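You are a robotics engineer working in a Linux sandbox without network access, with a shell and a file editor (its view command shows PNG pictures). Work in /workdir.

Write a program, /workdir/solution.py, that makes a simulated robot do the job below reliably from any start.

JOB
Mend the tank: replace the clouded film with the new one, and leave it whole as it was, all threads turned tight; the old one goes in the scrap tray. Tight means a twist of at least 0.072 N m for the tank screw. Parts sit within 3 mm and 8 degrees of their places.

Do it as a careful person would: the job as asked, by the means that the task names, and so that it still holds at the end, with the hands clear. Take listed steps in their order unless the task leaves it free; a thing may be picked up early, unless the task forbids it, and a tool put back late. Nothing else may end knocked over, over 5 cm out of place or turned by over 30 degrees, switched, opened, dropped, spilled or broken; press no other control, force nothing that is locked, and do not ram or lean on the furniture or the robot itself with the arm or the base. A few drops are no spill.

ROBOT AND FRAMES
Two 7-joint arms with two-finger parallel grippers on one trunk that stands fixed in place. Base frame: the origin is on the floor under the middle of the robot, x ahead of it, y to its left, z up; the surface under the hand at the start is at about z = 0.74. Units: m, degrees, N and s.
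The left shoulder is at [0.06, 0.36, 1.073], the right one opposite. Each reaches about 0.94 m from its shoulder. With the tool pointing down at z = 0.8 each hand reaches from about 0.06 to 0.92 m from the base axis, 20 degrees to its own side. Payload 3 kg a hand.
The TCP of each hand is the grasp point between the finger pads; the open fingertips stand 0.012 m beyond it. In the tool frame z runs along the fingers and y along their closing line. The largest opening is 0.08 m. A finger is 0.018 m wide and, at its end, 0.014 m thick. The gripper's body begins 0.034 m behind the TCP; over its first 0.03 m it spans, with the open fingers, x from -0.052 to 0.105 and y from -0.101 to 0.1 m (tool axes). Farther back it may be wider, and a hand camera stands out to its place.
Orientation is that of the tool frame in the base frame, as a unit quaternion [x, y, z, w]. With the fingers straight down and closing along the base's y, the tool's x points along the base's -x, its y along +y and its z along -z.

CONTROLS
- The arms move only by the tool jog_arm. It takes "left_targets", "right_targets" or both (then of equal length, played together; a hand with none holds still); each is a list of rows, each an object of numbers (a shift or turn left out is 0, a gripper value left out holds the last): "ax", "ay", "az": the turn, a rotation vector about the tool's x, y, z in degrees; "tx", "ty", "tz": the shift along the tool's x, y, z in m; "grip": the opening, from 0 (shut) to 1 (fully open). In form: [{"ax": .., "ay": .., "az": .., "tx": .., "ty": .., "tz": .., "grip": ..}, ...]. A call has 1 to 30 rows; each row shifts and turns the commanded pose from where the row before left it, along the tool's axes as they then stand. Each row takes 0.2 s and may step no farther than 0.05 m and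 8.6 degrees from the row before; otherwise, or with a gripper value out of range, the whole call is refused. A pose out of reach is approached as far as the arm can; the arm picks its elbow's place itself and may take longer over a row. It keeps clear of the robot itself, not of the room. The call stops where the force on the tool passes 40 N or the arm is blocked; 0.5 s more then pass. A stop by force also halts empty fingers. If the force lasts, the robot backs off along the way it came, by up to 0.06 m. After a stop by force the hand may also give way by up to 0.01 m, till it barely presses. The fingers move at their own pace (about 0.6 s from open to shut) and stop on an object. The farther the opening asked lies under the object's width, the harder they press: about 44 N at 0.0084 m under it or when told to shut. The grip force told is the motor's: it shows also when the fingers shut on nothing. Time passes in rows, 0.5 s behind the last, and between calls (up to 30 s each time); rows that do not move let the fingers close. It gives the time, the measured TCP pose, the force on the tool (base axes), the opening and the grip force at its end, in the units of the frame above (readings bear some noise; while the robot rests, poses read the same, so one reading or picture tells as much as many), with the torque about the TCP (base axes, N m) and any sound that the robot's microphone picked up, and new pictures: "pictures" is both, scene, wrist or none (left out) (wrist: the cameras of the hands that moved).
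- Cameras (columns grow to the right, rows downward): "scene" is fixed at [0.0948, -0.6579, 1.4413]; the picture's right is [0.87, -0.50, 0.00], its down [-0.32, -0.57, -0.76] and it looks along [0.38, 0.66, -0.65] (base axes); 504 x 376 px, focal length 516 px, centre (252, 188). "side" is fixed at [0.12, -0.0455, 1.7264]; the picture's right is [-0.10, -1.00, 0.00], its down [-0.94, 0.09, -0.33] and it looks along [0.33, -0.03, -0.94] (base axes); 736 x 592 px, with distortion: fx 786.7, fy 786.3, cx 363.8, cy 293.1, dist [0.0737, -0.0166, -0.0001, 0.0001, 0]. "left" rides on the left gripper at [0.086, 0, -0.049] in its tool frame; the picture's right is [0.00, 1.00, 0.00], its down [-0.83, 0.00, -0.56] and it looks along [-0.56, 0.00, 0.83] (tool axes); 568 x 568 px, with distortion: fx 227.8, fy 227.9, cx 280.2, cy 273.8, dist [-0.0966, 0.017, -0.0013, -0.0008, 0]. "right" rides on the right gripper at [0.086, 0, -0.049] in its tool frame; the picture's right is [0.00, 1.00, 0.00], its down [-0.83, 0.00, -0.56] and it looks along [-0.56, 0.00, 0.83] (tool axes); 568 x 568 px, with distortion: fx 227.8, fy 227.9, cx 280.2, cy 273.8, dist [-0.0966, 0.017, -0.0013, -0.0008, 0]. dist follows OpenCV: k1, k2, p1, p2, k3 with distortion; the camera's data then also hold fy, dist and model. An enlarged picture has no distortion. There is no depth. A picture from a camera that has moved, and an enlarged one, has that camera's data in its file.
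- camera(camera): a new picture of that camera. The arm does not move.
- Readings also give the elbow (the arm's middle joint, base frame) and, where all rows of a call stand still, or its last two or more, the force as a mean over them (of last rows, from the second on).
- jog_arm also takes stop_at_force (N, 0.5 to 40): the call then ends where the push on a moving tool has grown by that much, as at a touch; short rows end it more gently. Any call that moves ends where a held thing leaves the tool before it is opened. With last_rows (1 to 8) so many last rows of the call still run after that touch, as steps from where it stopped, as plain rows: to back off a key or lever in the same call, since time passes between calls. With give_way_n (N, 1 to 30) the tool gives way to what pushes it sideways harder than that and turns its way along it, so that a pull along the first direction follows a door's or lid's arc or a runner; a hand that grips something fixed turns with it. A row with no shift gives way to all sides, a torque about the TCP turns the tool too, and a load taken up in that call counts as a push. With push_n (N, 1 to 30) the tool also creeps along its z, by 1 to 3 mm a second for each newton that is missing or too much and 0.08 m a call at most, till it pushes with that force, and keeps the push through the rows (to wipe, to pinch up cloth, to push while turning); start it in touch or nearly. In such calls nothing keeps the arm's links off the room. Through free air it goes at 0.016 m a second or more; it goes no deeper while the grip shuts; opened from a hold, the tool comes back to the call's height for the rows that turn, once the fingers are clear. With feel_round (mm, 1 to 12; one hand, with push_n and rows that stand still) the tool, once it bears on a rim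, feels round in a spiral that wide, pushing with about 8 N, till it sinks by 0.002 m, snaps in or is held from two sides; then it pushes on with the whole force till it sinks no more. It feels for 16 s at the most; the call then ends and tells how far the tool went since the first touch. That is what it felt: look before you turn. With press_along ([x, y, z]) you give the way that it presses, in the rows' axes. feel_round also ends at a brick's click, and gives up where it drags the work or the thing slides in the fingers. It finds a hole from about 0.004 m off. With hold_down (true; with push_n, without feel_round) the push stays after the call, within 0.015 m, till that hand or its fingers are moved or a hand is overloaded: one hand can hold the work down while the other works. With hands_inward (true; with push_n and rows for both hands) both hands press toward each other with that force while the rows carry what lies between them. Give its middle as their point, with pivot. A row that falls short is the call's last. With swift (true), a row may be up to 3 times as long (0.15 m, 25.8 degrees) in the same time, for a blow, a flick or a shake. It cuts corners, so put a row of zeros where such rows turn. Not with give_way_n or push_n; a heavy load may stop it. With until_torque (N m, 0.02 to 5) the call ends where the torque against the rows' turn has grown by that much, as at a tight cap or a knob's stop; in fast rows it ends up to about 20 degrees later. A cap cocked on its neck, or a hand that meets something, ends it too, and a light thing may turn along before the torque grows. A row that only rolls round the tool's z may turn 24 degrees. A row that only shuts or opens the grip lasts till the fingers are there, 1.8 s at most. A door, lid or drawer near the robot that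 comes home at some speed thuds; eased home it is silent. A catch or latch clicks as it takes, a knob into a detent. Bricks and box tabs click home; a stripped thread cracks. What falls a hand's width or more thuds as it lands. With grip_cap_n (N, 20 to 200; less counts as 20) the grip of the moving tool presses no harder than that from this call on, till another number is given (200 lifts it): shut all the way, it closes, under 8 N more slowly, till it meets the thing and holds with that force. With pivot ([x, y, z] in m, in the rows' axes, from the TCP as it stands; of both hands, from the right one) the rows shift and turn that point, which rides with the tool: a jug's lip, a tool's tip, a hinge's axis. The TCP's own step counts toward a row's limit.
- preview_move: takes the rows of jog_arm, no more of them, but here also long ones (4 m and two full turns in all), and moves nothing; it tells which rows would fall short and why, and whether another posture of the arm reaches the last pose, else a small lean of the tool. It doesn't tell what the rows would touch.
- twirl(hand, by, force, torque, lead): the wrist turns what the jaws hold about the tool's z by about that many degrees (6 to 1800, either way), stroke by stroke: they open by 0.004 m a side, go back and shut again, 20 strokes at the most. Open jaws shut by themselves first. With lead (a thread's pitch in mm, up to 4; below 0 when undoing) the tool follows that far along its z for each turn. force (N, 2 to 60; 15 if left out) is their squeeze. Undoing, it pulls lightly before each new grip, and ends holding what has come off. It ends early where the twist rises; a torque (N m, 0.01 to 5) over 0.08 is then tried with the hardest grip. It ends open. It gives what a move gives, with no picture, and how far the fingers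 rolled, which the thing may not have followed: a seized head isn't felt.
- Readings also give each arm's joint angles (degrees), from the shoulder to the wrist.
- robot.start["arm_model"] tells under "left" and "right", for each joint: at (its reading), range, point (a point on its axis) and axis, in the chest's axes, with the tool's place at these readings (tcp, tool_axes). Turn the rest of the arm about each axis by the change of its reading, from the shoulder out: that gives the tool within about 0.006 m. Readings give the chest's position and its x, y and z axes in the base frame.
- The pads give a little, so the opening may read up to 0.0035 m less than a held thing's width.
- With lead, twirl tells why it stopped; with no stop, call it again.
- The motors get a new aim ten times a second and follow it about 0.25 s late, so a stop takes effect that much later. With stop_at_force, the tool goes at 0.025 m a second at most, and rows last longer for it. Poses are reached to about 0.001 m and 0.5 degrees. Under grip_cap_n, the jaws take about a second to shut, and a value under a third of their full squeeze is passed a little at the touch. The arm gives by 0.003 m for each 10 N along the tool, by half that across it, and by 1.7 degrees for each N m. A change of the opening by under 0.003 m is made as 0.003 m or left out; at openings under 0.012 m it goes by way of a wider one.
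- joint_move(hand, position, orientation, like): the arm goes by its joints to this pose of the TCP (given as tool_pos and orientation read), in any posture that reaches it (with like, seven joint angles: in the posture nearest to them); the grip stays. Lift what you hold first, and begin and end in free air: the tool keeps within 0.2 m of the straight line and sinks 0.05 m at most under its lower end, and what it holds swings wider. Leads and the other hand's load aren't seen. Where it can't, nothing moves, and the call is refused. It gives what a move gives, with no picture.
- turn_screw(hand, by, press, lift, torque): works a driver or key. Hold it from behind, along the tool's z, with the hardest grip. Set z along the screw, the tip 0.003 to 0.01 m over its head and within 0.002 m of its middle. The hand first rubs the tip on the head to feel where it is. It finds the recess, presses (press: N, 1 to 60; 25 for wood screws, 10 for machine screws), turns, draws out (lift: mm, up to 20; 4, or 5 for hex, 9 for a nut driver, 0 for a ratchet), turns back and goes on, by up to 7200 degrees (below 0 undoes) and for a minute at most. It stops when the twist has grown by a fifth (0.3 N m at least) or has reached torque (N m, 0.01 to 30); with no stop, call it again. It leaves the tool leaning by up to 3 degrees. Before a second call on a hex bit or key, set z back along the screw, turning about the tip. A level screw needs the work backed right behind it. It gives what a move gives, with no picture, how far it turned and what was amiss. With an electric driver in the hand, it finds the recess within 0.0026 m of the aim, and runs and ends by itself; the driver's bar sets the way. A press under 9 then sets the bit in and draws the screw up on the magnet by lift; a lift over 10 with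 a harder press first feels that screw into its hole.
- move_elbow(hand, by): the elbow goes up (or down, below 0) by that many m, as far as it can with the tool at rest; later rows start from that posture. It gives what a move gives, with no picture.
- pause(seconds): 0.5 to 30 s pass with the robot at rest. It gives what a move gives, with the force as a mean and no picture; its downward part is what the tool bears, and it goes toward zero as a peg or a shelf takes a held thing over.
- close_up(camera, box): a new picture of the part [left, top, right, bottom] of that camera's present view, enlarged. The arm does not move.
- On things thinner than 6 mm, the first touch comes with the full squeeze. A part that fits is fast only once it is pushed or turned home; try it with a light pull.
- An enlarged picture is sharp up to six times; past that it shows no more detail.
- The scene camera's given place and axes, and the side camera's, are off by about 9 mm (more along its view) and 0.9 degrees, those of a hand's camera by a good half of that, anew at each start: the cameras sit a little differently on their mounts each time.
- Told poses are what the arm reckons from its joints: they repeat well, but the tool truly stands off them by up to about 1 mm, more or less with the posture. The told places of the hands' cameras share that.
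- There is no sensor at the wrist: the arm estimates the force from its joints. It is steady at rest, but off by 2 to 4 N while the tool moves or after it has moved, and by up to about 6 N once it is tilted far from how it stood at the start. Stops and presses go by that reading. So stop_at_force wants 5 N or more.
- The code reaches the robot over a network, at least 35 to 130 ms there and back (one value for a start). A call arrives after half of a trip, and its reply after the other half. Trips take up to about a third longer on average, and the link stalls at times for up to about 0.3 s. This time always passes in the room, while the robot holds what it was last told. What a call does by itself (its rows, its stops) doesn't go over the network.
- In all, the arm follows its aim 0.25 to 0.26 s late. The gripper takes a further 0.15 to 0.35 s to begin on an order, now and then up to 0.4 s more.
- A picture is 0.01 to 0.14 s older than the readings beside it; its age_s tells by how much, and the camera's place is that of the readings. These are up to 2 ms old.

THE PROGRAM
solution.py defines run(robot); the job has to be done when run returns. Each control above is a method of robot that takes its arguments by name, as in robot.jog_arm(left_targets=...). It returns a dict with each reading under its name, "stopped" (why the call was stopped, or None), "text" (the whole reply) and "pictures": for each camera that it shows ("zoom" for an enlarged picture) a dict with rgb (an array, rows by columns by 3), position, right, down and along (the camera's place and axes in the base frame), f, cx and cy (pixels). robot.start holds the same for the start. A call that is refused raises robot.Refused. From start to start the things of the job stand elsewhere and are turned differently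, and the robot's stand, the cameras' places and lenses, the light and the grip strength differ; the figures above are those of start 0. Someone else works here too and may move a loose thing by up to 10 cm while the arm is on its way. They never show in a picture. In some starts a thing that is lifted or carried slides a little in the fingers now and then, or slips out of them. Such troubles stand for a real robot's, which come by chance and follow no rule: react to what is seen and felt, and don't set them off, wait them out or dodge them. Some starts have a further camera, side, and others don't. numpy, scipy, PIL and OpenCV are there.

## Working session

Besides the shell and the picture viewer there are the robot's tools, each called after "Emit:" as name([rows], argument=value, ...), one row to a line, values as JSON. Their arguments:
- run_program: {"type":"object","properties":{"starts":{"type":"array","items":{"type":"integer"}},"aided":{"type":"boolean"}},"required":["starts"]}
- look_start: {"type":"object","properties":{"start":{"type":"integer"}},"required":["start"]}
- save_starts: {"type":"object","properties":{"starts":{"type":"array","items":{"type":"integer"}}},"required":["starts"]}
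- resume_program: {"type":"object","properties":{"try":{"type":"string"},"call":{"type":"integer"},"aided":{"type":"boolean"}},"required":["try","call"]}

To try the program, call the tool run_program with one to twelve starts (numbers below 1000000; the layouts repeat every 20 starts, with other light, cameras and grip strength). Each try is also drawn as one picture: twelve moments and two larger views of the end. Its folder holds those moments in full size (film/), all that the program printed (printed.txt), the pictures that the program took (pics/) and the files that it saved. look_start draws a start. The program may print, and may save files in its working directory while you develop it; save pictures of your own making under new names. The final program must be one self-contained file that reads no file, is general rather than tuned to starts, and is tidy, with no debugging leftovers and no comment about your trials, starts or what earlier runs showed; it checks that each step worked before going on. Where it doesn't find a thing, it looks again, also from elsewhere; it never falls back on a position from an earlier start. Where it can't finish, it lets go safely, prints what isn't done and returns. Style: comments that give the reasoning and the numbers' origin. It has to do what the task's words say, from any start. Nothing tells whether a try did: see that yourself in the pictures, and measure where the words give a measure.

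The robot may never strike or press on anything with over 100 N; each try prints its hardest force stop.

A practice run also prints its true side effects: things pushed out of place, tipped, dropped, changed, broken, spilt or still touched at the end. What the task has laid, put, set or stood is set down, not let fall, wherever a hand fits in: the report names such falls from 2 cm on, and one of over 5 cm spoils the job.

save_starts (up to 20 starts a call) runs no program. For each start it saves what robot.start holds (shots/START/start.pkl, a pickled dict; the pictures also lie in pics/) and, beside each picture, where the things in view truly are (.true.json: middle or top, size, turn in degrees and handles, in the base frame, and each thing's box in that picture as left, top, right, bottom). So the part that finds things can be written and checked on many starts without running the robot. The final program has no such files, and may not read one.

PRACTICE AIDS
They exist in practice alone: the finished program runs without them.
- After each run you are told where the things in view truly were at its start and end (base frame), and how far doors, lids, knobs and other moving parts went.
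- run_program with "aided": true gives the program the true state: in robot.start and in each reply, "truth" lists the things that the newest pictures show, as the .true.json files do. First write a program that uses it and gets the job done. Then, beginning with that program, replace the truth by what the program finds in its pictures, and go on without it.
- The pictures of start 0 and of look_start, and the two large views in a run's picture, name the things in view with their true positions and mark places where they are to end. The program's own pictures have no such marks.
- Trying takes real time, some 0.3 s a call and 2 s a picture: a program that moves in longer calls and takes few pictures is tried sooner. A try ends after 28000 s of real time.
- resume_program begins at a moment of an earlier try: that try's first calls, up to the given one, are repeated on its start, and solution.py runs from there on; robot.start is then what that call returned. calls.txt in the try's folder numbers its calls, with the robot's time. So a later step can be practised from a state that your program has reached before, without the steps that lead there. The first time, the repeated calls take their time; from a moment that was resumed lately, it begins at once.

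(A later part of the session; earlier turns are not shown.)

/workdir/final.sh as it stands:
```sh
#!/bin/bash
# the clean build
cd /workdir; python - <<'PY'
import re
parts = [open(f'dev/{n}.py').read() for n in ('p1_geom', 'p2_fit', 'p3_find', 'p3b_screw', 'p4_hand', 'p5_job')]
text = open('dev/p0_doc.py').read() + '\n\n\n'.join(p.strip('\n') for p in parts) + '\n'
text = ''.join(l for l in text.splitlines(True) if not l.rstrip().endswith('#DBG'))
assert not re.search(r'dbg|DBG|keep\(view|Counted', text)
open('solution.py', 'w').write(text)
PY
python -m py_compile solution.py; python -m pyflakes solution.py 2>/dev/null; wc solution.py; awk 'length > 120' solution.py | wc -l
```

```bash
cd /workdir && ./final.sh && wc -l solution.py && awk 'length>120{print FILENAME": "FNR": "length}' solution.py && sed -n 1,420p solution.py
```

```text
 1598 10732 80003 solution.py
6
1598 solution.py
solution.py: 612: 122
solution.py: 708: 126
solution.py: 897: 121
solution.py: 1011: 123
solution.py: 1359: 130
solution.py: 1420: 121
"""Mend the resin tank: swap the clouded film for the new one, and screw the clamp ring down again.

The tank is a stack of body, film and clamp ring, located by two pins and held by four screws.
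Everything is found with the hand cameras, whose mounts are first calibrated on the ring: colour
gives a part's rough place, and a fit of its edges in a close-up gives its pose to about 0.5 mm.

The left hand turns the screws by their heads, parks the ring, fits the new film and puts ring and
screws back; the right hand lays the clouded film in the scrap tray.  Each step is checked by eye
or by touch, and a thing that has slipped or been moved is looked for and taken again.
"""
from itertools import combinations

import cv2
import numpy as np
from scipy.ndimage import gaussian_filter1d
from scipy.optimize import least_squares
from scipy.spatial.transform import Rotation

MM = 0.001

# ---------------------------------------------------------------------------
# Sizes.  Parts were measured in close-ups; the hand's come from its data sheet.
# A part's frame has its origin in the middle of its top face, x along its long
# side and z up.  Poses are 4 x 4 matrices in the base frame.
# ---------------------------------------------------------------------------
TABLE_Z = 0.74
BOARD_Z = TABLE_Z + 9 * MM
HALF_L, HALF_W = 88 * MM, 56 * MM        # body, film frame and ring share this outline
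BODY_H, FILM_H, RING_H = 26 * MM, 3 * MM, 8 * MM
BODY_TOP = BOARD_Z + BODY_H
WINDOW = (70 * MM, 38 * MM)
SCREW_XY = [(50 * MM, 47 * MM), (-50 * MM, -47 * MM), (50 * MM, -47 * MM), (-50 * MM, 47 * MM)]  # crosswise
PIN_XY = [(79 * MM, 0.0), (-79 * MM, 0.0)]
HOLE_R, PIN_H = 3.1 * MM, 14 * MM     # pins and screws are 5 mm thick, which leaves 0.6 mm of play
HEAD_D, HEAD_H, PITCH = 8.5 * MM, 4 * MM, 0.8 * MM
SCREW_TIP = 17.3 * MM                    # from the middle of a screw's head to its tip
THREAD = 3.4 * MM                        # a screw rises this far before it comes free
TAB_X, TAB_HALF_W, TAB_T, TAB_TOP = 104 * MM, 13 * MM, 4 * MM, 12.7 * MM
TRAY_HALF, TRAY_H, TRAY_FLOOR = (117.5 * MM, 75 * MM), 22 * MM, 4 * MM
STRIP_HALF, STRIP_H, SOCKET_R = (63 * MM, 12 * MM), 10 * MM, 2.85 * MM     # the strip that holds loose screws
SOCKET_XY = [(x * MM, 0.0) for x in (51, 17, -17, -51)]
TIP = 12 * MM                            # the fingertips stand this far beyond the TCP
HEAD_IN_HAND = TIP - 4 * MM              # a carried screw's head lies wholly on the pads
DOWN = np.diag([-1.0, 1.0, -1.0])        # fingers down, closing along the base's y


def pose(p=(0, 0, 0), R=None):
    M = np.eye(4)
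    M[:3, 3] = p
    if R is not None:
        M[:3, :3] = R
    return M


def rot(axis, degrees):
    return Rotation.from_euler(axis, degrees, degrees=True).as_matrix()


def nudge(v):
    """The pose of a shift v[:3] (m) and a rotation vector v[3:] (rad)."""
    return pose(v[:3], Rotation.from_rotvec(v[3:]).as_matrix())


def raised(M, dz):
    return pose((0, 0, dz)) @ M


def upright(p, yaw=0.0):
    """The hand's pose with the fingers straight down, turned by `yaw` about the vertical."""
    return pose(p, rot('z', yaw) @ DOWN)


def carry(M, points):
    return np.asarray(points, float) @ M[:3, :3].T + M[:3, 3]


def inv(M):
    return np.linalg.inv(M)


def heading(M):
    """Where the x axis points, in degrees about the vertical."""
    return np.degrees(np.arctan2(M[1, 0], M[0, 0]))


def tilt(M):
    return np.degrees(np.arccos(np.clip(abs(M[2, 2]), 0, 1)))


def level(M):
    return pose(M[:3, 3], rot('z', heading(M)))


def wrap(degrees, period=360):
    return (degrees + period / 2) % period - period / 2


def angle_between(A, B):
    return np.degrees(Rotation.from_matrix(A[:3, :3].T @ B[:3, :3]).magnitude())


def corners(half_x=HALF_L, half_y=HALF_W, z=0.0):
    return np.array([[half_x, half_y, z], [-half_x, half_y, z], [-half_x, -half_y, z], [half_x, -half_y, z]])


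def gap(A, B):
    """How far the corners of a frame-shaped part move between two poses."""
    return np.linalg.norm(carry(A, corners()) - carry(B, corners()), axis=1).max()


HALF_TURN = pose(R=rot('z', 180))        # every part looks and fits the same after it


def facing(M, like):
    """M or M after half a turn, whichever is nearer to `like`."""
    return M if M[:3, 0] @ like[:3, 0] >= 0 else M @ HALF_TURN


# The hand camera in the tool frame, as the data sheet gives it (columns: right, down, along).
CAMERA = pose((0.086, 0, -0.049), np.array([[0, -0.828, -0.5607], [1, 0, 0], [0, -0.5607, 0.828]]))
CAMERA[:3, :3] = Rotation.from_matrix(CAMERA[:3, :3]).as_matrix()


# ---------------------------------------------------------------------------
# Pictures, and fitting a part's edges to them
# ---------------------------------------------------------------------------
class View:
    """A picture from a hand camera; `mount` corrects the camera's told pose."""

    def __init__(self, picture, mount=None, opening=0.08):
        self.rgb = np.asarray(picture['rgb'], np.float32)
        axes = np.column_stack([picture[k] for k in ('right', 'down', 'along')])
        self.told = pose(picture['position'], Rotation.from_matrix(axes).as_matrix())
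        self.tool = self.told @ inv(CAMERA)
        self.mount = np.eye(4) if mount is None else mount
        self.opening = opening
        self.focal = np.array([picture['f'], picture.get('fy', picture['f'])], float)
        self.centre = np.array([picture['cx'], picture['cy']], float)
        self.dist = picture.get('dist')

    @property
    def eye(self):
        return self.told @ self.mount

    def project(self, points):
        q = carry(inv(self.eye), points)
        x, y = (q[..., i] / np.maximum(q[..., 2], 1e-3) for i in (0, 1))
        if self.dist is not None:
            k1, k2, p1, p2, k3 = self.dist
            r2 = np.minimum(x * x + y * y, 4.0)
            g = 1 + r2 * (k1 + r2 * (k2 + r2 * k3))
            x, y = (x * g + 2 * p1 * x * y + p2 * (r2 + 2 * x * x),
                    y * g + p1 * (r2 + 2 * y * y) + 2 * p2 * x * y)
        return np.stack([x, y], -1) * self.focal + self.centre

    def shows(self, points, margin=3):
        """Which points lie in the picture and are not hidden by the hand itself."""
        u = self.project(points)
        size = np.array(self.rgb.shape[1::-1])
        seen = ((u > margin) & (u < size - 1 - margin)).all(-1)
        eye = carry(inv(self.tool), self.eye[:3, 3])
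        ray = carry(inv(self.tool), points) - eye
        seen &= ray[..., 2] > -0.35 * ray[..., 0]          # the gripper's body hides flatter rays
        ray = np.where(np.abs(ray) < 1e-9, 1e-9, ray)
        for side in (-1, 1):                               # each finger as two boxes: pad and shank
            for z0, z1, y0, y1 in ((-0.012, TIP + MM, -MM, 0.016), (-0.04, -0.008, 0.002, 0.03)):
                a = (np.array([-0.011, side * (self.opening / 2 + y0), z0]) - eye) / ray
                b = (np.array([0.011, side * (self.opening / 2 + y1), z1]) - eye) / ray
                enter, leave = np.minimum(a, b).max(-1), np.maximum(a, b).min(-1)
                seen &= (enter > leave) | (enter > 1)
        return seen

    def colours(self, pixels):
        u = np.asarray(pixels, np.float32)
        return cv2.remap(self.rgb, u[..., 0], u[..., 1], cv2.INTER_LINEAR, borderMode=cv2.BORDER_REPLICATE)


def blueness(rgb):
    """Logarithms of channel ratios hardly change between light and shade."""
    r, g, b = np.moveaxis(np.log(rgb + 8), -1, 0)
    return np.minimum(b - r, 2.5 * (b - g))


def greenness(rgb):
    r, g, b = np.moveaxis(np.log(rgb + 8), -1, 0)
    return np.minimum(g - r, g - b)


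def redness(rgb):
    r, g, b = np.moveaxis(np.log(rgb + 8), -1, 0)
    return r - g - np.maximum(g - b, 0)


def orangeness(rgb):
    r, g, b = np.moveaxis(np.log(rgb + 8), -1, 0)
    return np.minimum(r - g, 2 * (g - b))


def darkness(rgb):
    return -np.log(rgb.max(-1) + 8)


class Edges:
    """Points along a part's edges, each with its direction and the normals of its two faces.

    With a `hue`, only the outline counts, and only where that hue lies on its inner side."""

    def __init__(self, name, hue=None):
        self.name, self.hue = name, hue
        self.rows = []

    def line(self, a, b, face1, face2, weight=1.0, keep=None):
        a, b = np.array(a, float), np.array(b, float)
        length = np.linalg.norm(b - a)
        count = max(2, int(length / (2.5 * MM)))
        for s in np.linspace(1.5 * MM, length - 1.5 * MM, count) / length:
            p = a + s * (b - a)
            if keep is None or keep(p):
                self.rows.append([*p, *(b - a) / length, *face1, *face2, weight])

    def rectangle(self, half, z, up=1, inward=False, keep=None):
        c = corners(*half, z)
        for i, out in enumerate(([0, 1, 0], [-1, 0, 0], [0, -1, 0], [1, 0, 0])):
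            self.line(c[i], c[(i + 1) % 4], (0, 0, up), np.array(out) * (-1 if inward else 1), keep=keep)

    def circle(self, xy, radius, z, inward=False, weight=1.0):
        for a in np.linspace(0, 2 * np.pi, 12, endpoint=False):
            out = np.array([np.cos(a), np.sin(a), 0])
            self.rows.append([*(np.array([*xy, z]) + radius * out), -out[1], out[0], 0,
                              0, 0, 1, *(-out if inward else out), weight])


def ring_outline():
    """The blue ring against its background: safe from far off, but a millimetre rough."""
    model = Edges('ring', blueness)
    for z, up in ((0, 1), (1 * MM - RING_H, -1)):          # the shaded foot of its sides shows no blue
        model.rectangle((HALF_L, HALF_W), z, up)
        model.rectangle(WINDOW, z, up, inward=True)
    return model


def frame_edges():
    """The top face of the ring or the body.  Its edges are crisp even in the hand's shadow."""
    model = Edges('frame')
    bevel = 0.15 * MM
    model.rectangle((HALF_L - bevel, HALF_W - bevel), 0)
    model.rectangle(np.add(WINDOW, bevel), 0, inward=True)
    return model


def tray_outline():
    model = Edges('tray', redness)

    def straight(p):
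        return (np.abs(p[:2]) < np.subtract(TRAY_HALF, 15 * MM)).any()
    for z, up in ((0, 1), (-TRAY_H, -1)):
        model.rectangle(TRAY_HALF, z, up, keep=straight)
    return model


def strip_edges():
    model = Edges('strip')
    model.rectangle(STRIP_HALF, 0)
    for xy in SOCKET_XY:                                   # screws may hide these
        model.circle(xy, SOCKET_R, 0, inward=True, weight=0.5)
    return model


def film_edges():
    model = Edges('film')

    def beside_tab(p):
        return abs(p[1]) > TAB_HALF_W + 4 * MM
    model.rectangle((HALF_L, HALF_W), 0, keep=beside_tab)
    model.rectangle(WINDOW, 0, inward=True)
    for xy in SCREW_XY + PIN_XY:
        model.circle(xy, HOLE_R, 0, inward=True)
    for end in (-1, 1):                                    # the top of each tab
        for out in (-1, 1):
            x = end * TAB_X + out * TAB_T / 2
            model.line((x, -TAB_HALF_W, TAB_TOP), (x, TAB_HALF_W, TAB_TOP), (0, 0, 1), (out, 0, 0))
            model.line((end * (HALF_L + 2 * MM), out * TAB_HALF_W, 0), (end * (TAB_X - 2 * MM), out * TAB_HALF_W, 0),
                       (0, 0, 1), (0, out, 0))
    return model


def edge_profiles(view, model, M, reach):
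    """Edge strength across each visible model point, out to `reach` (m) on both sides.

    Returns the strengths, their spacing in pixels, how each point's offset changes with
    a nudge of the pose, the points' weights and their pixels per metre."""
    rows = np.array(model.rows)
    local, along, face1, face2, weight = rows[:, :3], rows[:, 3:6], rows[:, 6:9], rows[:, 9:12], rows[:, 12]
    sight = carry(inv(M), view.eye[:3, 3]) - local
    front1, front2 = (sight * face1).sum(1) > 0, (sight * face2).sum(1) > 0
    use = (front1 != front2) if model.hue else (front1 | front2)
    use &= view.shows(carry(M, local))
    if use.sum() < 25:
        return None
    local, along, outward, weight = local[use], along[use], (face1 + face2)[use], weight[use]
    u = view.project(carry(M, local))
    step = 1e-5

    def slope(shift):
        return (view.project(carry(M, local + step * shift)) - u) / step
    tangent = slope(along)
    scale = np.linalg.norm(tangent, axis=1)
    tangent /= scale[:, None]
    normal = tangent[:, ::-1] * [1, -1]
    normal *= np.sign((slope(outward) * normal).sum(1) + 1e-12)[:, None]
    moves = list(np.eye(3)) + [np.cross(axis, local) for axis in np.eye(3)]
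    jacobian = np.column_stack([(slope(m) * normal).sum(1) for m in moves])
    spacing = np.maximum(0.5, reach * scale / 40)
    offsets = np.arange(-48, 49)[None, :, None] * spacing[:, None, None]
    line = u[:, None] + offsets * normal[:, None]
    rgb = np.mean([view.colours(line + (k * 0.4 * MM * scale[:, None] * tangent)[:, None]) for k in range(-2, 3)], 0)
    # The square root evens out the contrast in light and shade; colour counts double,
    # since a grey frame can be as bright as the wood under it.
    root = np.sqrt(rgb + 4)
    grey = root.mean(-1, keepdims=True)
    strength = np.linalg.norm(gaussian_filter1d(grey + 2 * (root - grey), 1.8, axis=1, order=1), axis=-1)
    if model.hue:
        hue = gaussian_filter1d(model.hue(rgb), 1.5, axis=1)
        strength *= np.clip((np.roll(hue, 5, 1) - np.roll(hue, -5, 1)) / 0.25, 0, 1)
    strength = strength[:, 8:-8]
    strength /= strength.max(1, keepdims=True) * 0.5 + strength + 0.06
    return strength, spacing, jacobian, weight, scale


def peaks_of(strength, spacing):
    """The four strongest edges of each profile: offsets in pixels, and strengths."""
    left, mid, right = strength[:, :-2], strength[:, 1:-1], strength[:, 2:]
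    height = np.where((mid > left) & (mid >= right) & (mid > 0.2), mid, 0)
    best = np.argsort(-height, 1)[:, :4]
    left, mid, right, height = (np.take_along_axis(a, best, 1) for a in (left, mid, right, height))
    place = best + 1 - strength.shape[1] // 2 + np.clip(0.5 * (right - left) / (2 * mid - left - right + 1e-9), -1, 1)
    return place * spacing[:, None], height


def fit_edges(view, model, M, reach, prior):
    """The pose near M that best lays the model's edges on edges in the picture.

    `prior` says how far off M may be, along and about its axes (m, rad).
    Returns the pose and the share of the visible points that lie on an edge."""
    random = np.random.default_rng(0)
    share = 0.0
    for search in (reach, max(reach / 3, 1.5 * MM), 1.2 * MM):
        profiles = edge_profiles(view, model, M, search)
        if profiles is None:
            return M, 0.0
        strength, spacing, jacobian, weight, scale = profiles
        place, height = peaks_of(strength, spacing)
        J = jacobian * prior
        width = np.maximum(np.maximum(0.8, spacing * 1.2), 0.2 * MM * scale)

        def match(steps, widen):
            miss = (place[None] - (steps @ J.T)[:, :, None]) / (widen * width[None, :, None])
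            return height[None] * np.exp(-0.5 * miss ** 2)

        def merit(steps, widen):
            return match(steps, widen).max(2) @ weight - 0.5 * (steps ** 2).sum(1)

        def polish(step):
            for widen in (2.5, 2, 1.5, 1.5, 1, 1, 1):
                m = match(step[None], widen)[0]
                target = np.take_along_axis(place, m.argmax(1)[:, None], 1)[:, 0]
                w = m.max(1) * weight / width ** 2
                step = np.linalg.solve(J.T @ (J * w[:, None]) + np.eye(6), J.T @ (w * target))
            return step
        # Shadows and the faces' lower edges run beside the true ones, so poses are first
        # drawn from random picks of edge points, and only the best few are polished.
        steps = np.zeros((1, 6))
        if search > 1.2 * MM:
            pick = random.integers(len(J), size=(1500, 7))
            which = (height[pick] ** 2 * random.random((1500, 7, 4)) ** 2).argmax(2)
            A = J[pick] * (height[pick, which] > 0)[..., None] / width[pick][..., None]
            b = place[pick, which] / width[pick]
            At = A.transpose(0, 2, 1)
            drawn = np.linalg.solve(At @ A + np.eye(6), At @ b[..., None])[..., 0]
            steps = np.vstack([steps, drawn[np.argsort(-merit(drawn, 2))[:12]]])
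        steps = np.array([polish(s) for s in steps])
        step = steps[merit(steps, 1).argmax()]
        share = float(np.average(match(step[None], 1)[0].max(1) > 0.2, weights=weight))
        M = M @ nudge(step * prior)
    return M, share


def solve_mount(views, ring_poses):
    """The camera's true mount and the ring's pose, from fits made in several hand poses.

    Each fit gives the ring as seen from the camera; the right mount makes them all agree."""
    seen = [inv(v.eye) @ M for v, M in zip(views, ring_poses)]

    def misses(x):
        mount, ring = nudge(x[:6]), ring_poses[0] @ nudge(x[6:])
        apart = [carry(v.told @ mount @ s, corners()) - carry(ring, corners()) for v, s in zip(views, seen)]
        # The mount is off by about 6 mm and 0.5 degrees, told poses by some 0.3 mm, and the
        # ring lies about as high as the table makes it.
        return np.r_[np.ravel(apart) / (0.3 * MM), x[:3] / (6 * MM), x[3:6] / np.radians(0.7),
                     (ring[2, 3] - BODY_TOP - FILM_H - RING_H) / (4 * MM)]
    result = least_squares(misses, np.zeros(12), x_scale=0.01, loss='soft_l1', f_scale=2.0)
    spread = np.sqrt(np.mean(result.fun[:-7] ** 2)) * 0.3 * MM
    return nudge(result.x[:6]), ring_poses[0] @ nudge(result.x[6:]), spread


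# ---------------------------------------------------------------------------
# Finding the parts by their colour, roughly, anywhere in a picture
# ---------------------------------------------------------------------------
CELL = 3 * MM


def plan(view, z, centre=(0.5, 0.0), half=(0.4, 0.65)):
    """The picture laid out on the level plane at height z: points, colours, and which are seen."""
    x, y = (c + np.arange(-h, h, CELL) for c, h in zip(centre, half))
    points = np.stack(np.meshgrid(x, y, [z], indexing='ij'), -1)[:, :, 0]
    return points, view.colours(view.project(points)), view.shows(points)


def find_shape(view, hue, ramp, z, half, window=None):
    """Level poses of a coloured rectangle or frame: the best match, if there is a fair one.
```

```bash
cd /workdir && sed -n 420,820p solution.py
```

```text
    """Level poses of a coloured rectangle or frame: the best match, if there is a fair one.

    `ramp` runs from surely another colour to surely this one.  The colour must fill the
    shape and end at its edge, which rules out the leaflet's smaller drawings."""
    points, rgb, seen = plan(view, z)
    mask = (np.interp(hue(rgb), ramp, (0, 1)) * seen).astype(np.float32)
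    band = 15 * MM
    size = int(np.hypot(half[0] + band, half[1] + band) / CELL) + 1
    grid = np.stack(np.mgrid[-size:size + 1, -size:size + 1], -1) * CELL
    best, found = 0.25, []
    for turn in range(0, 180, 3):
        local = np.abs(grid @ rot('z', turn)[:2, :2])
        shape = (local < half).all(-1)
        if window:
            shape &= (local > window).any(-1)
        around = (local < np.add(half, band)).all(-1) & ~shape
        kernel = (shape / shape.sum() - around / around.sum()).astype(np.float32)
        score = cv2.filter2D(mask, -1, kernel, borderType=cv2.BORDER_CONSTANT)
        at = np.unravel_index(score.argmax(), score.shape)
        if score[at] > best:
            best, found = score[at], [pose(points[at], rot('z', turn))]
    return found


def find_tabs(view, hue, thresholds, z):
    """Level poses of a film, from pairs of coloured spots as far apart as its tabs; likeliest first."""
    points, rgb, seen = plan(view, z + TAB_TOP / 2)
    value = hue(rgb)
    spots = []
    for threshold in thresholds:           # one tab may lie in the light and one in the shade
        count, labels, stats, _ = cv2.connectedComponentsWithStats(((value > threshold) & seen).astype(np.uint8))
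        for label in range(1, count):
            # A tab covers 26 x 18 mm; seen at a slant, its upright hides part of that or adds to it.
            area = stats[label, cv2.CC_STAT_AREA] * CELL ** 2
            if 120 * MM ** 2 < area < 1300 * MM ** 2 and stats[label, 2:4].max() * CELL < 55 * MM:
                spot = labels == label
                middle = points[spot].mean(0)
                if all(np.linalg.norm(middle - other) > 15 * MM for other, _ in spots):
                    spots.append((middle, area * (np.median(value[spot]) - thresholds[0] + 0.05)))
    pairs = []
    for (a, mass_a), (b, mass_b) in combinations(spots, 2):
        miss = abs(np.linalg.norm(a - b) - 2 * (TAB_X - 4 * MM))
        if miss < 30 * MM:
            M = pose((*(a + b)[:2] / 2, z), rot('z', np.degrees(np.arctan2(*(a - b)[1::-1]))))
            pairs.append((min(mass_a, mass_b) / (miss + 15 * MM), M))
    return [M for _, M in sorted(pairs, key=lambda p: -p[0])][:3]


def find_strip(view):
    """The level pose of the screw strip, from four dark spots in a row with none between them."""
    points, rgb, seen = plan(view, BOARD_Z + STRIP_H, view.tool[:2, 3], (0.2, 0.2))
    spots = cv2.morphologyEx(darkness(rgb), cv2.MORPH_TOPHAT, np.ones((7, 7))) * seen      # under 21 mm wide
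    near_spot = cv2.dilate(spots, np.ones((3, 3)))
    between = np.mean([SOCKET_XY[1:], SOCKET_XY[:-1]], 0)
    best, found = 0.25, []
    for turn in range(0, 180, 3):
        def sample(image, places):
            return [np.roll(image, -np.round(rot('z', turn)[:2, :2] @ xy / CELL).astype(int), (0, 1)) for xy in places]
        score = np.min(sample(near_spot, SOCKET_XY), 0) - np.max(sample(spots, between), 0)
        at = np.unravel_index(score.argmax(), score.shape)
        if score[at] > best:
            best, found = score[at], [pose(points[at], rot('z', turn))]
    return found


class Part:
    """How to recognise a part, and how to hold it.

    `spot` gives rough poses from a picture; `grips` are poses of the hand in the part's
    frame, which close on `width` and come down with the fingers `gape` apart."""

    def __init__(self, name, spot, edges, outline=None, grips=(), width=0.0, gape=0.0, thickness=FILM_H):
        self.name, self.spot, self.edges, self.outline = name, spot, edges, outline
        self.grips, self.width, self.gape, self.thickness = grips, width, gape, thickness
        self.points = np.array(edges.rows)[:, :3]

    def fit(self, view, M, off, resting=False):
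        """The part's pose and the share of its edges found, if M is at most `off` (m) wrong.

        A part that has been `resting` since it was seen at M can only have slid."""
        shift, turn = 0.6 * off, np.radians(0.4 * off / MM)            # a turn that moves its ends about as much
        slack = np.array([shift, shift, shift, turn, turn, turn])
        if resting:
            slack[2:5] = 0.1 * MM, 0.002, 0.002
        elif not self.grips:                                           # what is never lifted lies level
            slack[3:5] = 0.002
        if self.outline and off > 5 * MM:
            M, _ = fit_edges(view, self.outline, M, off, slack)
            off, slack = 3 * MM, np.minimum(slack, [2 * MM] * 3 + [0.02] * 3)
        return fit_edges(view, self.edges, M, off, slack)


# The colour limits lie between the parts' hues and those of the wood and the cloth around them.
BODY = Part('tank body', lambda view: find_shape(view, darkness, (-4.8, -4.3), BODY_TOP, (HALF_L, HALF_W), WINDOW),
            frame_edges())
TRAY = Part('scrap tray', lambda view: find_shape(view, redness, (0.25, 0.45), BOARD_Z + TRAY_H, TRAY_HALF),
            tray_outline())
STRIP = Part('screw strip', find_strip, strip_edges())
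# The ring is held across the middle of a long side, the fingertips 2.5 mm over its foot.
RING = Part('clamp ring', lambda view: find_shape(view, blueness, (-0.15, 0.25), BODY_TOP, (HALF_L, HALF_W), WINDOW),
            frame_edges(), ring_outline(), [upright((0, 47 * MM, TIP - 5.5 * MM), 180)], 18 * MM, 30 * MM, RING_H)
# The tray is only 14 mm longer than a film, so the old one is held by the sides of a tab.
OLD_FILM = Part('clouded film', lambda view: find_tabs(view, orangeness, (0.3, 0.37, 0.44, 0.51), BODY_TOP - 10 * MM),
                film_edges(), None, [upright((-99.5 * MM, 0, TIP - 2.5 * MM), 180)], 2 * TAB_HALF_W, 40 * MM)
# The new one is held by a tab's faces, which sets it square to the hand.  With a gape
# of 12 mm, the inner finger stays 2.5 mm clear of the pin.
NEW_FILM = Part('new film', lambda view: find_tabs(view, greenness, (0.03, 0.1, 0.2), BODY_TOP - 15 * MM),
                film_edges(), None, [upright((TAB_X, 0, TIP + 1.5 * MM), yaw) for yaw in (-90, 90)], TAB_T, 12 * MM)


# ---------------------------------------------------------------------------
# Seeing a screw.  Its frame has the origin in the middle of the head, and z toward the tip.
# ---------------------------------------------------------------------------
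def screw_outline():
    """Points of a screw's outline: depth along its axis, radius, angle from the side that faces
    the camera, whether on a rim, which end has to face the camera (1 head, -1 tip), and weight."""
    rows = []
    for degrees in range(-172, 180, 15):
        angle, away = np.radians(degrees), abs(degrees)
        rows.append((-2 * MM, 3.62 * MM, angle, 1, away > 90, 1))              # the head's top
        rows.append((-2 * MM, 2.82 * MM, angle, 1, 1, 1))                      # its recess
        rows.append((SCREW_TIP, 1.55 * MM, angle, 1, -(away > 60), 0.7))       # the stub at the tip
        if away < 135:
            rows.append((2.35 * MM, 4.2 * MM, angle, 1, -(away > 90), 0.7))    # the head's foot
        if 35 < away < 90:
            rows.append((15.9 * MM, 2.47 * MM, angle, 1, 0, 1))                # the thread's end
    for angle in (-np.pi / 2, np.pi / 2):
        rows += [(d * MM, 4.2 * MM, angle, 0, 0, 0.7) for d in (-1, 0, 1, 1.7)]
        rows += [(d * MM, 2.47 * MM, angle, 0, 0, 1) for d in np.arange(5, 15.6, 0.75)]
        rows += [(d * MM, 2.47 * MM, angle, 0, 0, -1) for d in np.arange(18, 21.1, 0.75)]      # no edge goes on here
    return np.array(rows, float)


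SCREW_OUTLINE = screw_outline()


def unit(v):
    return v / np.linalg.norm(v, axis=-1, keepdims=True)


def sample(image, pixels):
    return cv2.remap(image, pixels.astype(np.float32), None, cv2.INTER_LINEAR)


def edge_tensor(view, point, blur):
    """A picture's squared colour gradients xx, xy and yy, after a blur that measures `blur` (m) at the point."""
    blur *= view.focal[0] / np.linalg.norm(point - view.eye[:3, 3])
    root = np.sqrt(view.rgb + 4)
    grey = root.mean(-1, keepdims=True)
    image = cv2.GaussianBlur(grey + 2 * (root - grey), (0, 0), blur)
    gy, gx = np.multiply(np.gradient(image, axis=(0, 1)), blur, dtype=np.float32)
    return np.dstack([(gx * gx).sum(-1), (gx * gy).sum(-1), (gy * gy).sum(-1)])


def edge_along(tensor, tx, ty):
    """From -0.2 where no edge runs along the direction, to 0.8 where a strong one does."""
    xx, xy, yy = np.moveaxis(tensor, -1, 0)
    across = np.maximum(xx * ty * ty - 2 * xy * tx * ty + yy * tx * tx, 0)
    edge = np.maximum(np.sqrt(across) - np.sqrt(np.maximum(xx + yy - across, 0)), 0)
    return edge / (edge + 0.35) - 0.2


def screw_scores(view, tensor, heads, axes, length=np.inf):
    """How well screws at these places and with these axes match the picture's edges.

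    Only `length` of a screw is looked for, from the middle of its head on."""
    depth, radius, angle, rim, end, weight = SCREW_OUTLINE[SCREW_OUTLINE[:, 0] < length].T
    sight = unit(view.eye[:3, 3] - heads)
    side = unit(np.cross(axes, sight) + 1e-9)
    frame = np.stack([axes, np.cross(side, axes), side], 1)
    points = heads[:, None] + np.column_stack([depth, radius * np.cos(angle), radius * np.sin(angle)]) @ frame
    along = np.column_stack([1 - rim, -rim * np.sin(angle), rim * np.cos(angle)]) @ frame
    u = view.project(points)
    tangent = np.moveaxis(unit(view.project(points + 0.1 * MM * along) - u + 1e-9), -1, 0)
    edge = edge_along(sample(tensor, u), *tangent)
    head_on = -(axes * sight).sum(1)[:, None]
    shown = (end == 0) | (end * head_on > 0.1)
    # The head hides those points of the shank whose line of sight passes through its foot.
    slant = np.sqrt(1 - np.clip(head_on, 0.05, 1) ** 2) / np.clip(head_on, 0.05, 1)
    passes = np.hypot(radius * np.cos(angle) + (depth - 2.35 * MM) * slant, radius * np.sin(angle))
    shown &= (depth < 3 * MM) | (passes > 4.4 * MM)
    return (edge * shown) @ weight / 100


def fit_screw(view, heads, axes, slack, length=np.inf):
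    """The screw that best matches a close-up, from many guesses: its head, axis and score.

    Every round tries random changes and drops the worse half of the guesses.  The distance
    from the camera shows only in the screw's size; `slack` (m) is how far off it may be."""
    random = np.random.default_rng(0)
    middle, eye = heads.mean(0), view.eye[:3, 3]
    distance, sight = np.linalg.norm(middle - eye), unit(middle - eye)
    for stride, tries in ((1, 1), (1, 6), (1, 12), (0.8, 25), (0.6, 50), (0.45, 100), (0.3, 150), (0.2, 150), (0.1, 150)):
        tensor = edge_tensor(view, middle, (0.08 + 0.25 * stride) * MM)
        noise = stride * random.normal(size=(len(heads), tries, 7))
        noise[:, 0] = 0
        heads = (heads[:, None] + 0.35 * MM * noise[..., :3] + 1.5 * MM * noise[..., 6:] * sight).reshape(-1, 3)
        axes = unit(axes[:, None] + np.radians(3) * noise[..., 3:6]).reshape(-1, 3)
        scores = screw_scores(view, tensor, heads, axes, length)
        merit = (scores - 0.004 * ((np.linalg.norm(heads - eye, axis=1) - distance) / slack) ** 2).reshape(-1, tries)
        best = merit.argmax(1) + tries * np.arange(len(merit))
        best = best[np.argsort(-merit.max(1))[:max(len(merit) // 2, 4)]]
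        heads, axes, score = heads[best], axes[best], scores[best[0]]
    return heads[0], axes[0], score


def held_screw(view):
    """The pose in the hand of a screw held by its head, which can swing about the closing line; or None."""
    x, swing = (a.ravel() for a in np.meshgrid(np.arange(-6, 6.1, 0.75) * MM, np.radians(np.arange(-100, 101, 8))))
    heads = carry(view.tool, np.column_stack([x, 0 * x, 0 * x + HEAD_IN_HAND]))
    axes = np.column_stack([np.sin(swing), 0 * x, np.cos(swing)]) @ view.tool[:3, :3].T
    head, axis, score = fit_screw(view, heads, axes, 1.5 * MM)
    x, y, z = axis @ view.tool[:3, :3]
    held = pose(carry(inv(view.tool), head), Rotation.from_euler('xy', (-np.arcsin(y), np.arctan2(x, z))).as_matrix())
    return held if score > 0.25 else None                  # true fits score 0.35 to 0.65


def square(half, step):
    """Level offsets on a grid."""
    steps = np.arange(-half, half + step / 2, step)
    return np.stack(np.meshgrid(steps, steps, [0.0]), -1).reshape(-1, 3)


def at_height(view, points, z):
    """The points that look the same from the camera, but lie at height z."""
    eye = view.eye[:3, 3]
    return eye + (points - eye) * ((z - eye[2]) / (points[..., 2] - eye[2]))[..., None]


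def standing_screw(view, mouth, depth):
    """The head of a screw that stands in a hole, its tip `depth` under the mouth; or None.

    It may lean, which takes its head up to 3 mm aside."""
    proud = SCREW_TIP - depth
    heads = mouth + (0, 0, proud) + square(3 * MM, 0.6 * MM)
    head, axis, score = fit_screw(view, heads, unit(mouth - (0, 0, depth) - heads), 1.5 * MM, proud - 1 * MM)
    head = at_height(view, head, mouth[2] + proud)
    # A head scores 0.25 to 0.45.  The bare hole's rim can pass for its recess, but 5 mm or more aside.
    return head if score > 0.16 and np.linalg.norm((head - mouth)[:2]) < 4 * MM else None


def glitter_map(view, point):
    """From 0 to 1: where fine detail fills a patch 2.5 mm wide, as on threaded metal but not at a plain edge."""
    scale = view.focal[0] / np.linalg.norm(point - view.eye[:3, 3]) * MM
    detail = np.hypot(*np.gradient(cv2.GaussianBlur(np.sqrt(view.rgb.mean(-1) + 4), (0, 0), 0.17 * scale))) * scale
    detail = cv2.medianBlur(np.clip(100 * detail, 0, 255).astype(np.uint8), 2 * int(1.25 * scale) + 1)
    grain = np.median(detail)
    return np.clip((detail - 1.5 * grain) / 60, 0, 1).astype(np.float32)


def glitter_scores(view, glitter, heads, axes):
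    """How much more screws at these places would glitter, both in head and in shank, than what is around them."""
    sight = unit(view.eye[:3, 3] - heads)
    side = unit(np.cross(axes, sight) + 1e-9)
    frame = np.stack([axes, side, np.cross(sight, side)], 1)       # the last is the axis as the picture shows it

    def mean(places):
        return sample(glitter, view.project(heads[:, None] + np.array(places) * MM @ frame)).mean(1)
    head = mean([(0, s, a) for s in (-3.2, 3.2) for a in (-1, 0, 1)] + [(0, s, -2) for s in (-1.5, 1.5)])
    shank = mean([(d, s, 0) for d in (5, 8, 11, 14, 16) for s in (-1.2, 1.2)])
    around = mean([(d, s, 0) for d in (0, 5, 10, 15) for s in (-7.5, 7.5)]
                  + [(d, s, a) for d, a in ((0, -7.5), (17, 5.5)) for s in (-3, -1, 1, 3)])
    head = np.where((axes * sight).sum(1) > 0.6, shank, head)      # the underside of a head is dull
    return np.sqrt(head * shank) - around


def free_screw(view, glitter, heads, axes):
    """The best fit from these guesses of a screw that shows whole: its merit, head and axis; or None."""
    best = np.argsort(-glitter_scores(view, glitter, heads, axes))[:300]
    head, axis, score = fit_screw(view, heads[best], axes[best], 5 * MM)
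    shine = glitter_scores(view, glitter, head[None], axis[None])[0]
    # Screws shine with 0.8 to 1, lettering and pins with 0.6 at the most.
    return (2 * score + shine, head, axis) if shine > 0.65 and score > 0.1 else None


def fallen_screws(view, centre):
    """The heads and axes of what looks like a fallen screw, within 45 mm of a point on the board."""
    glitter = glitter_map(view, centre)
    points = centre + square(45 * MM, CELL).reshape(31, 31, 3)
    blur = 3 * MM * view.focal[0] / np.linalg.norm(centre - view.eye[:3, 3])
    shine = sample(cv2.GaussianBlur(glitter, (0, 0), blur), view.project(points))
    # A screw lies on its head's rim and its tip, which makes it slope by 9 degrees; or it stands on either end.
    ways = np.array([rot('z', turn) @ rot('y', 9)[:, 0] for turn in range(0, 360, 12)] + [(0, 0, -1), (0, 0, 1)])
    heights = np.r_[[4.4 * MM] * 30, SCREW_TIP, 2 * MM]
    for spot in points[(shine == cv2.dilate(shine, np.ones((7, 7)))) & (shine > 0.4)]:
        fits = []
        for floor in (BOARD_Z, BODY_TOP + FILM_H):
            middles = at_height(view, spot + square(9 * MM, 0.75 * MM)[:, None], floor + heights + 5 * MM * ways[:, 2])
            fits.append(free_screw(view, glitter, (middles - 5 * MM * ways).reshape(-1, 3), np.tile(ways, (len(middles), 1))))
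        if any(fits):
            yield max(filter(None, fits), key=lambda fit: fit[0])[1:]


def meeting_point(eyes, points):
    """Where lines of sight through these points come nearest together, and how far the worst one misses."""
    across = np.array([np.eye(3) - np.outer(ray, ray) for ray in unit(np.subtract(points, eyes))])
    pulls = np.einsum('nij,nj->ni', across, eyes)
    point = np.linalg.solve(across.sum(0), pulls.sum(0))
    return point, np.linalg.norm(across @ point - pulls, axis=1).max()


# ---------------------------------------------------------------------------
# A hand: moving, gripping and looking
# ---------------------------------------------------------------------------
GOOD_FIT = 0.65                          # true fits find 0.75 to 1 of the edges, false ones under 0.55


class Trouble(Exception):
    """A step could not be finished."""


class Lost(Trouble):
    """A thing is not found even after a full search, so trying again is no use."""


class Hand:
    """Rows add up on the commanded pose, which the robot doesn't tell: `aim` keeps track of it."""

    def __init__(self, robot, side):
        self.robot, self.side = robot, side
        self.inward = -1 if side == 'left' else 1      # the sign of y toward the other hand
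        self.lens = robot.start['pictures'].get(side)  # the last whole picture, for its lens data
        self.mount = np.eye(4)
        self.reply = robot.start
        self.aim = self.pose

    def reading(self, name):
        return np.array(self.reply[f'{self.side}_{name}'], float)

    @property
    def pose(self):
        return pose(self.reading('tool_pos'), Rotation.from_quat(self.reading('orientation')).as_matrix())

    @property
    def opening(self):
        return float(self.reading('opening'))

    def yaw(self, M):
        """The hand's turn about the vertical, counted the way round that the wrist can go.

        The last joint's range is centred on a turn of about 70 degrees toward the other hand."""
        return 70 * self.inward + wrap(heading(pose(R=M[:3, :3] @ DOWN)) - 70 * self.inward)

    def line(self, start, end, step=0.04, turn=8.0, pivot=(0, 0, 0)):
        """Poses from start to end, at most `step` m and `turn` degrees apart.

        The point `pivot` of the tool frame goes straight."""
        yaws = self.yaw(start), self.yaw(end)
        leans = [rot('z', -y) @ M[:3, :3] for y, M in zip(yaws, (start, end))]
        swing = Rotation.from_matrix(leans[0].T @ leans[1]).as_rotvec()
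        origin, shift = carry(start, pivot), carry(end, pivot) - carry(start, pivot)
        degrees = abs(yaws[1] - yaws[0]) + np.degrees(np.linalg.norm(swing))
        length = np.linalg.norm(shift) + np.radians(degrees) * np.linalg.norm(pivot)
        count = int(max(length / step, degrees / turn) + 0.999) or 1
        turns = [rot('z', yaws[0] + s * (yaws[1] - yaws[0])) @ leans[0] @ Rotation.from_rotvec(s * swing).as_matrix()
                 for s in np.arange(1, count + 1) / count]
        return [pose(origin + (i + 1) / count * shift - R @ pivot, R) for i, R in enumerate(turns)]

    def rows(self, steps):
        """Rows for a list of steps: poses to pass through, and openings (m) to wait for."""
        rows, last = [], self.aim
        for step in steps:
            if np.ndim(step):
                change = inv(last) @ step
                numbers = [*change[:3, 3], *Rotation.from_matrix(change[:3, :3]).as_rotvec(degrees=True)]
                rows.append({k: round(float(n), 7) for k, n in zip(('tx', 'ty', 'tz', 'ax', 'ay', 'az'), numbers)
                             if abs(n) > 1e-7})
                last = step
            else:
                rows.append({'grip': step / 0.08})
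        return rows, last

    def run(self, steps, **options):
        """Play the steps.  Returns whether they ran to their end."""
        for first in range(0, len(steps), 30):
            rows, last = self.rows(steps[first:first + 30])
            self.reply = self.robot.jog_arm(**{f'{self.side}_targets': rows}, **options)
            self.aim = last
            if self.reply['stopped'] or self.off_aim(12 * MM, 4):
                self.aim = self.pose
                return False
        return True

    def off_aim(self, distance, degrees):
        return (np.linalg.norm(self.pose[:3, 3] - self.aim[:3, 3]) > distance
                or angle_between(self.pose, self.aim) > degrees)

    def go(self, *poses, step=0.04, pivot=(0, 0, 0), **options):
        """Move along straight lines through the poses.  Returns whether the hand got there."""
        ends = [self.aim, *poses]
        return self.run([M for a, b in zip(ends, ends[1:]) for M in self.line(a, b, step, pivot=pivot)],
                        **options)

    def fly(self, *poses, **options):
        """A move through free air.  There the hand is where it is told to be, within the joints'
        friction of about 0.5 mm, so each arrival refines the reckoning of the commanded pose."""
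        arrived = self.go(*poses, **options)
        if arrived and self.off_aim(1.5 * MM, 0.7):
            self.aim = self.pose
            arrived = self.go(poses[-1], **options)
        change = inv(self.aim) @ self.pose
```

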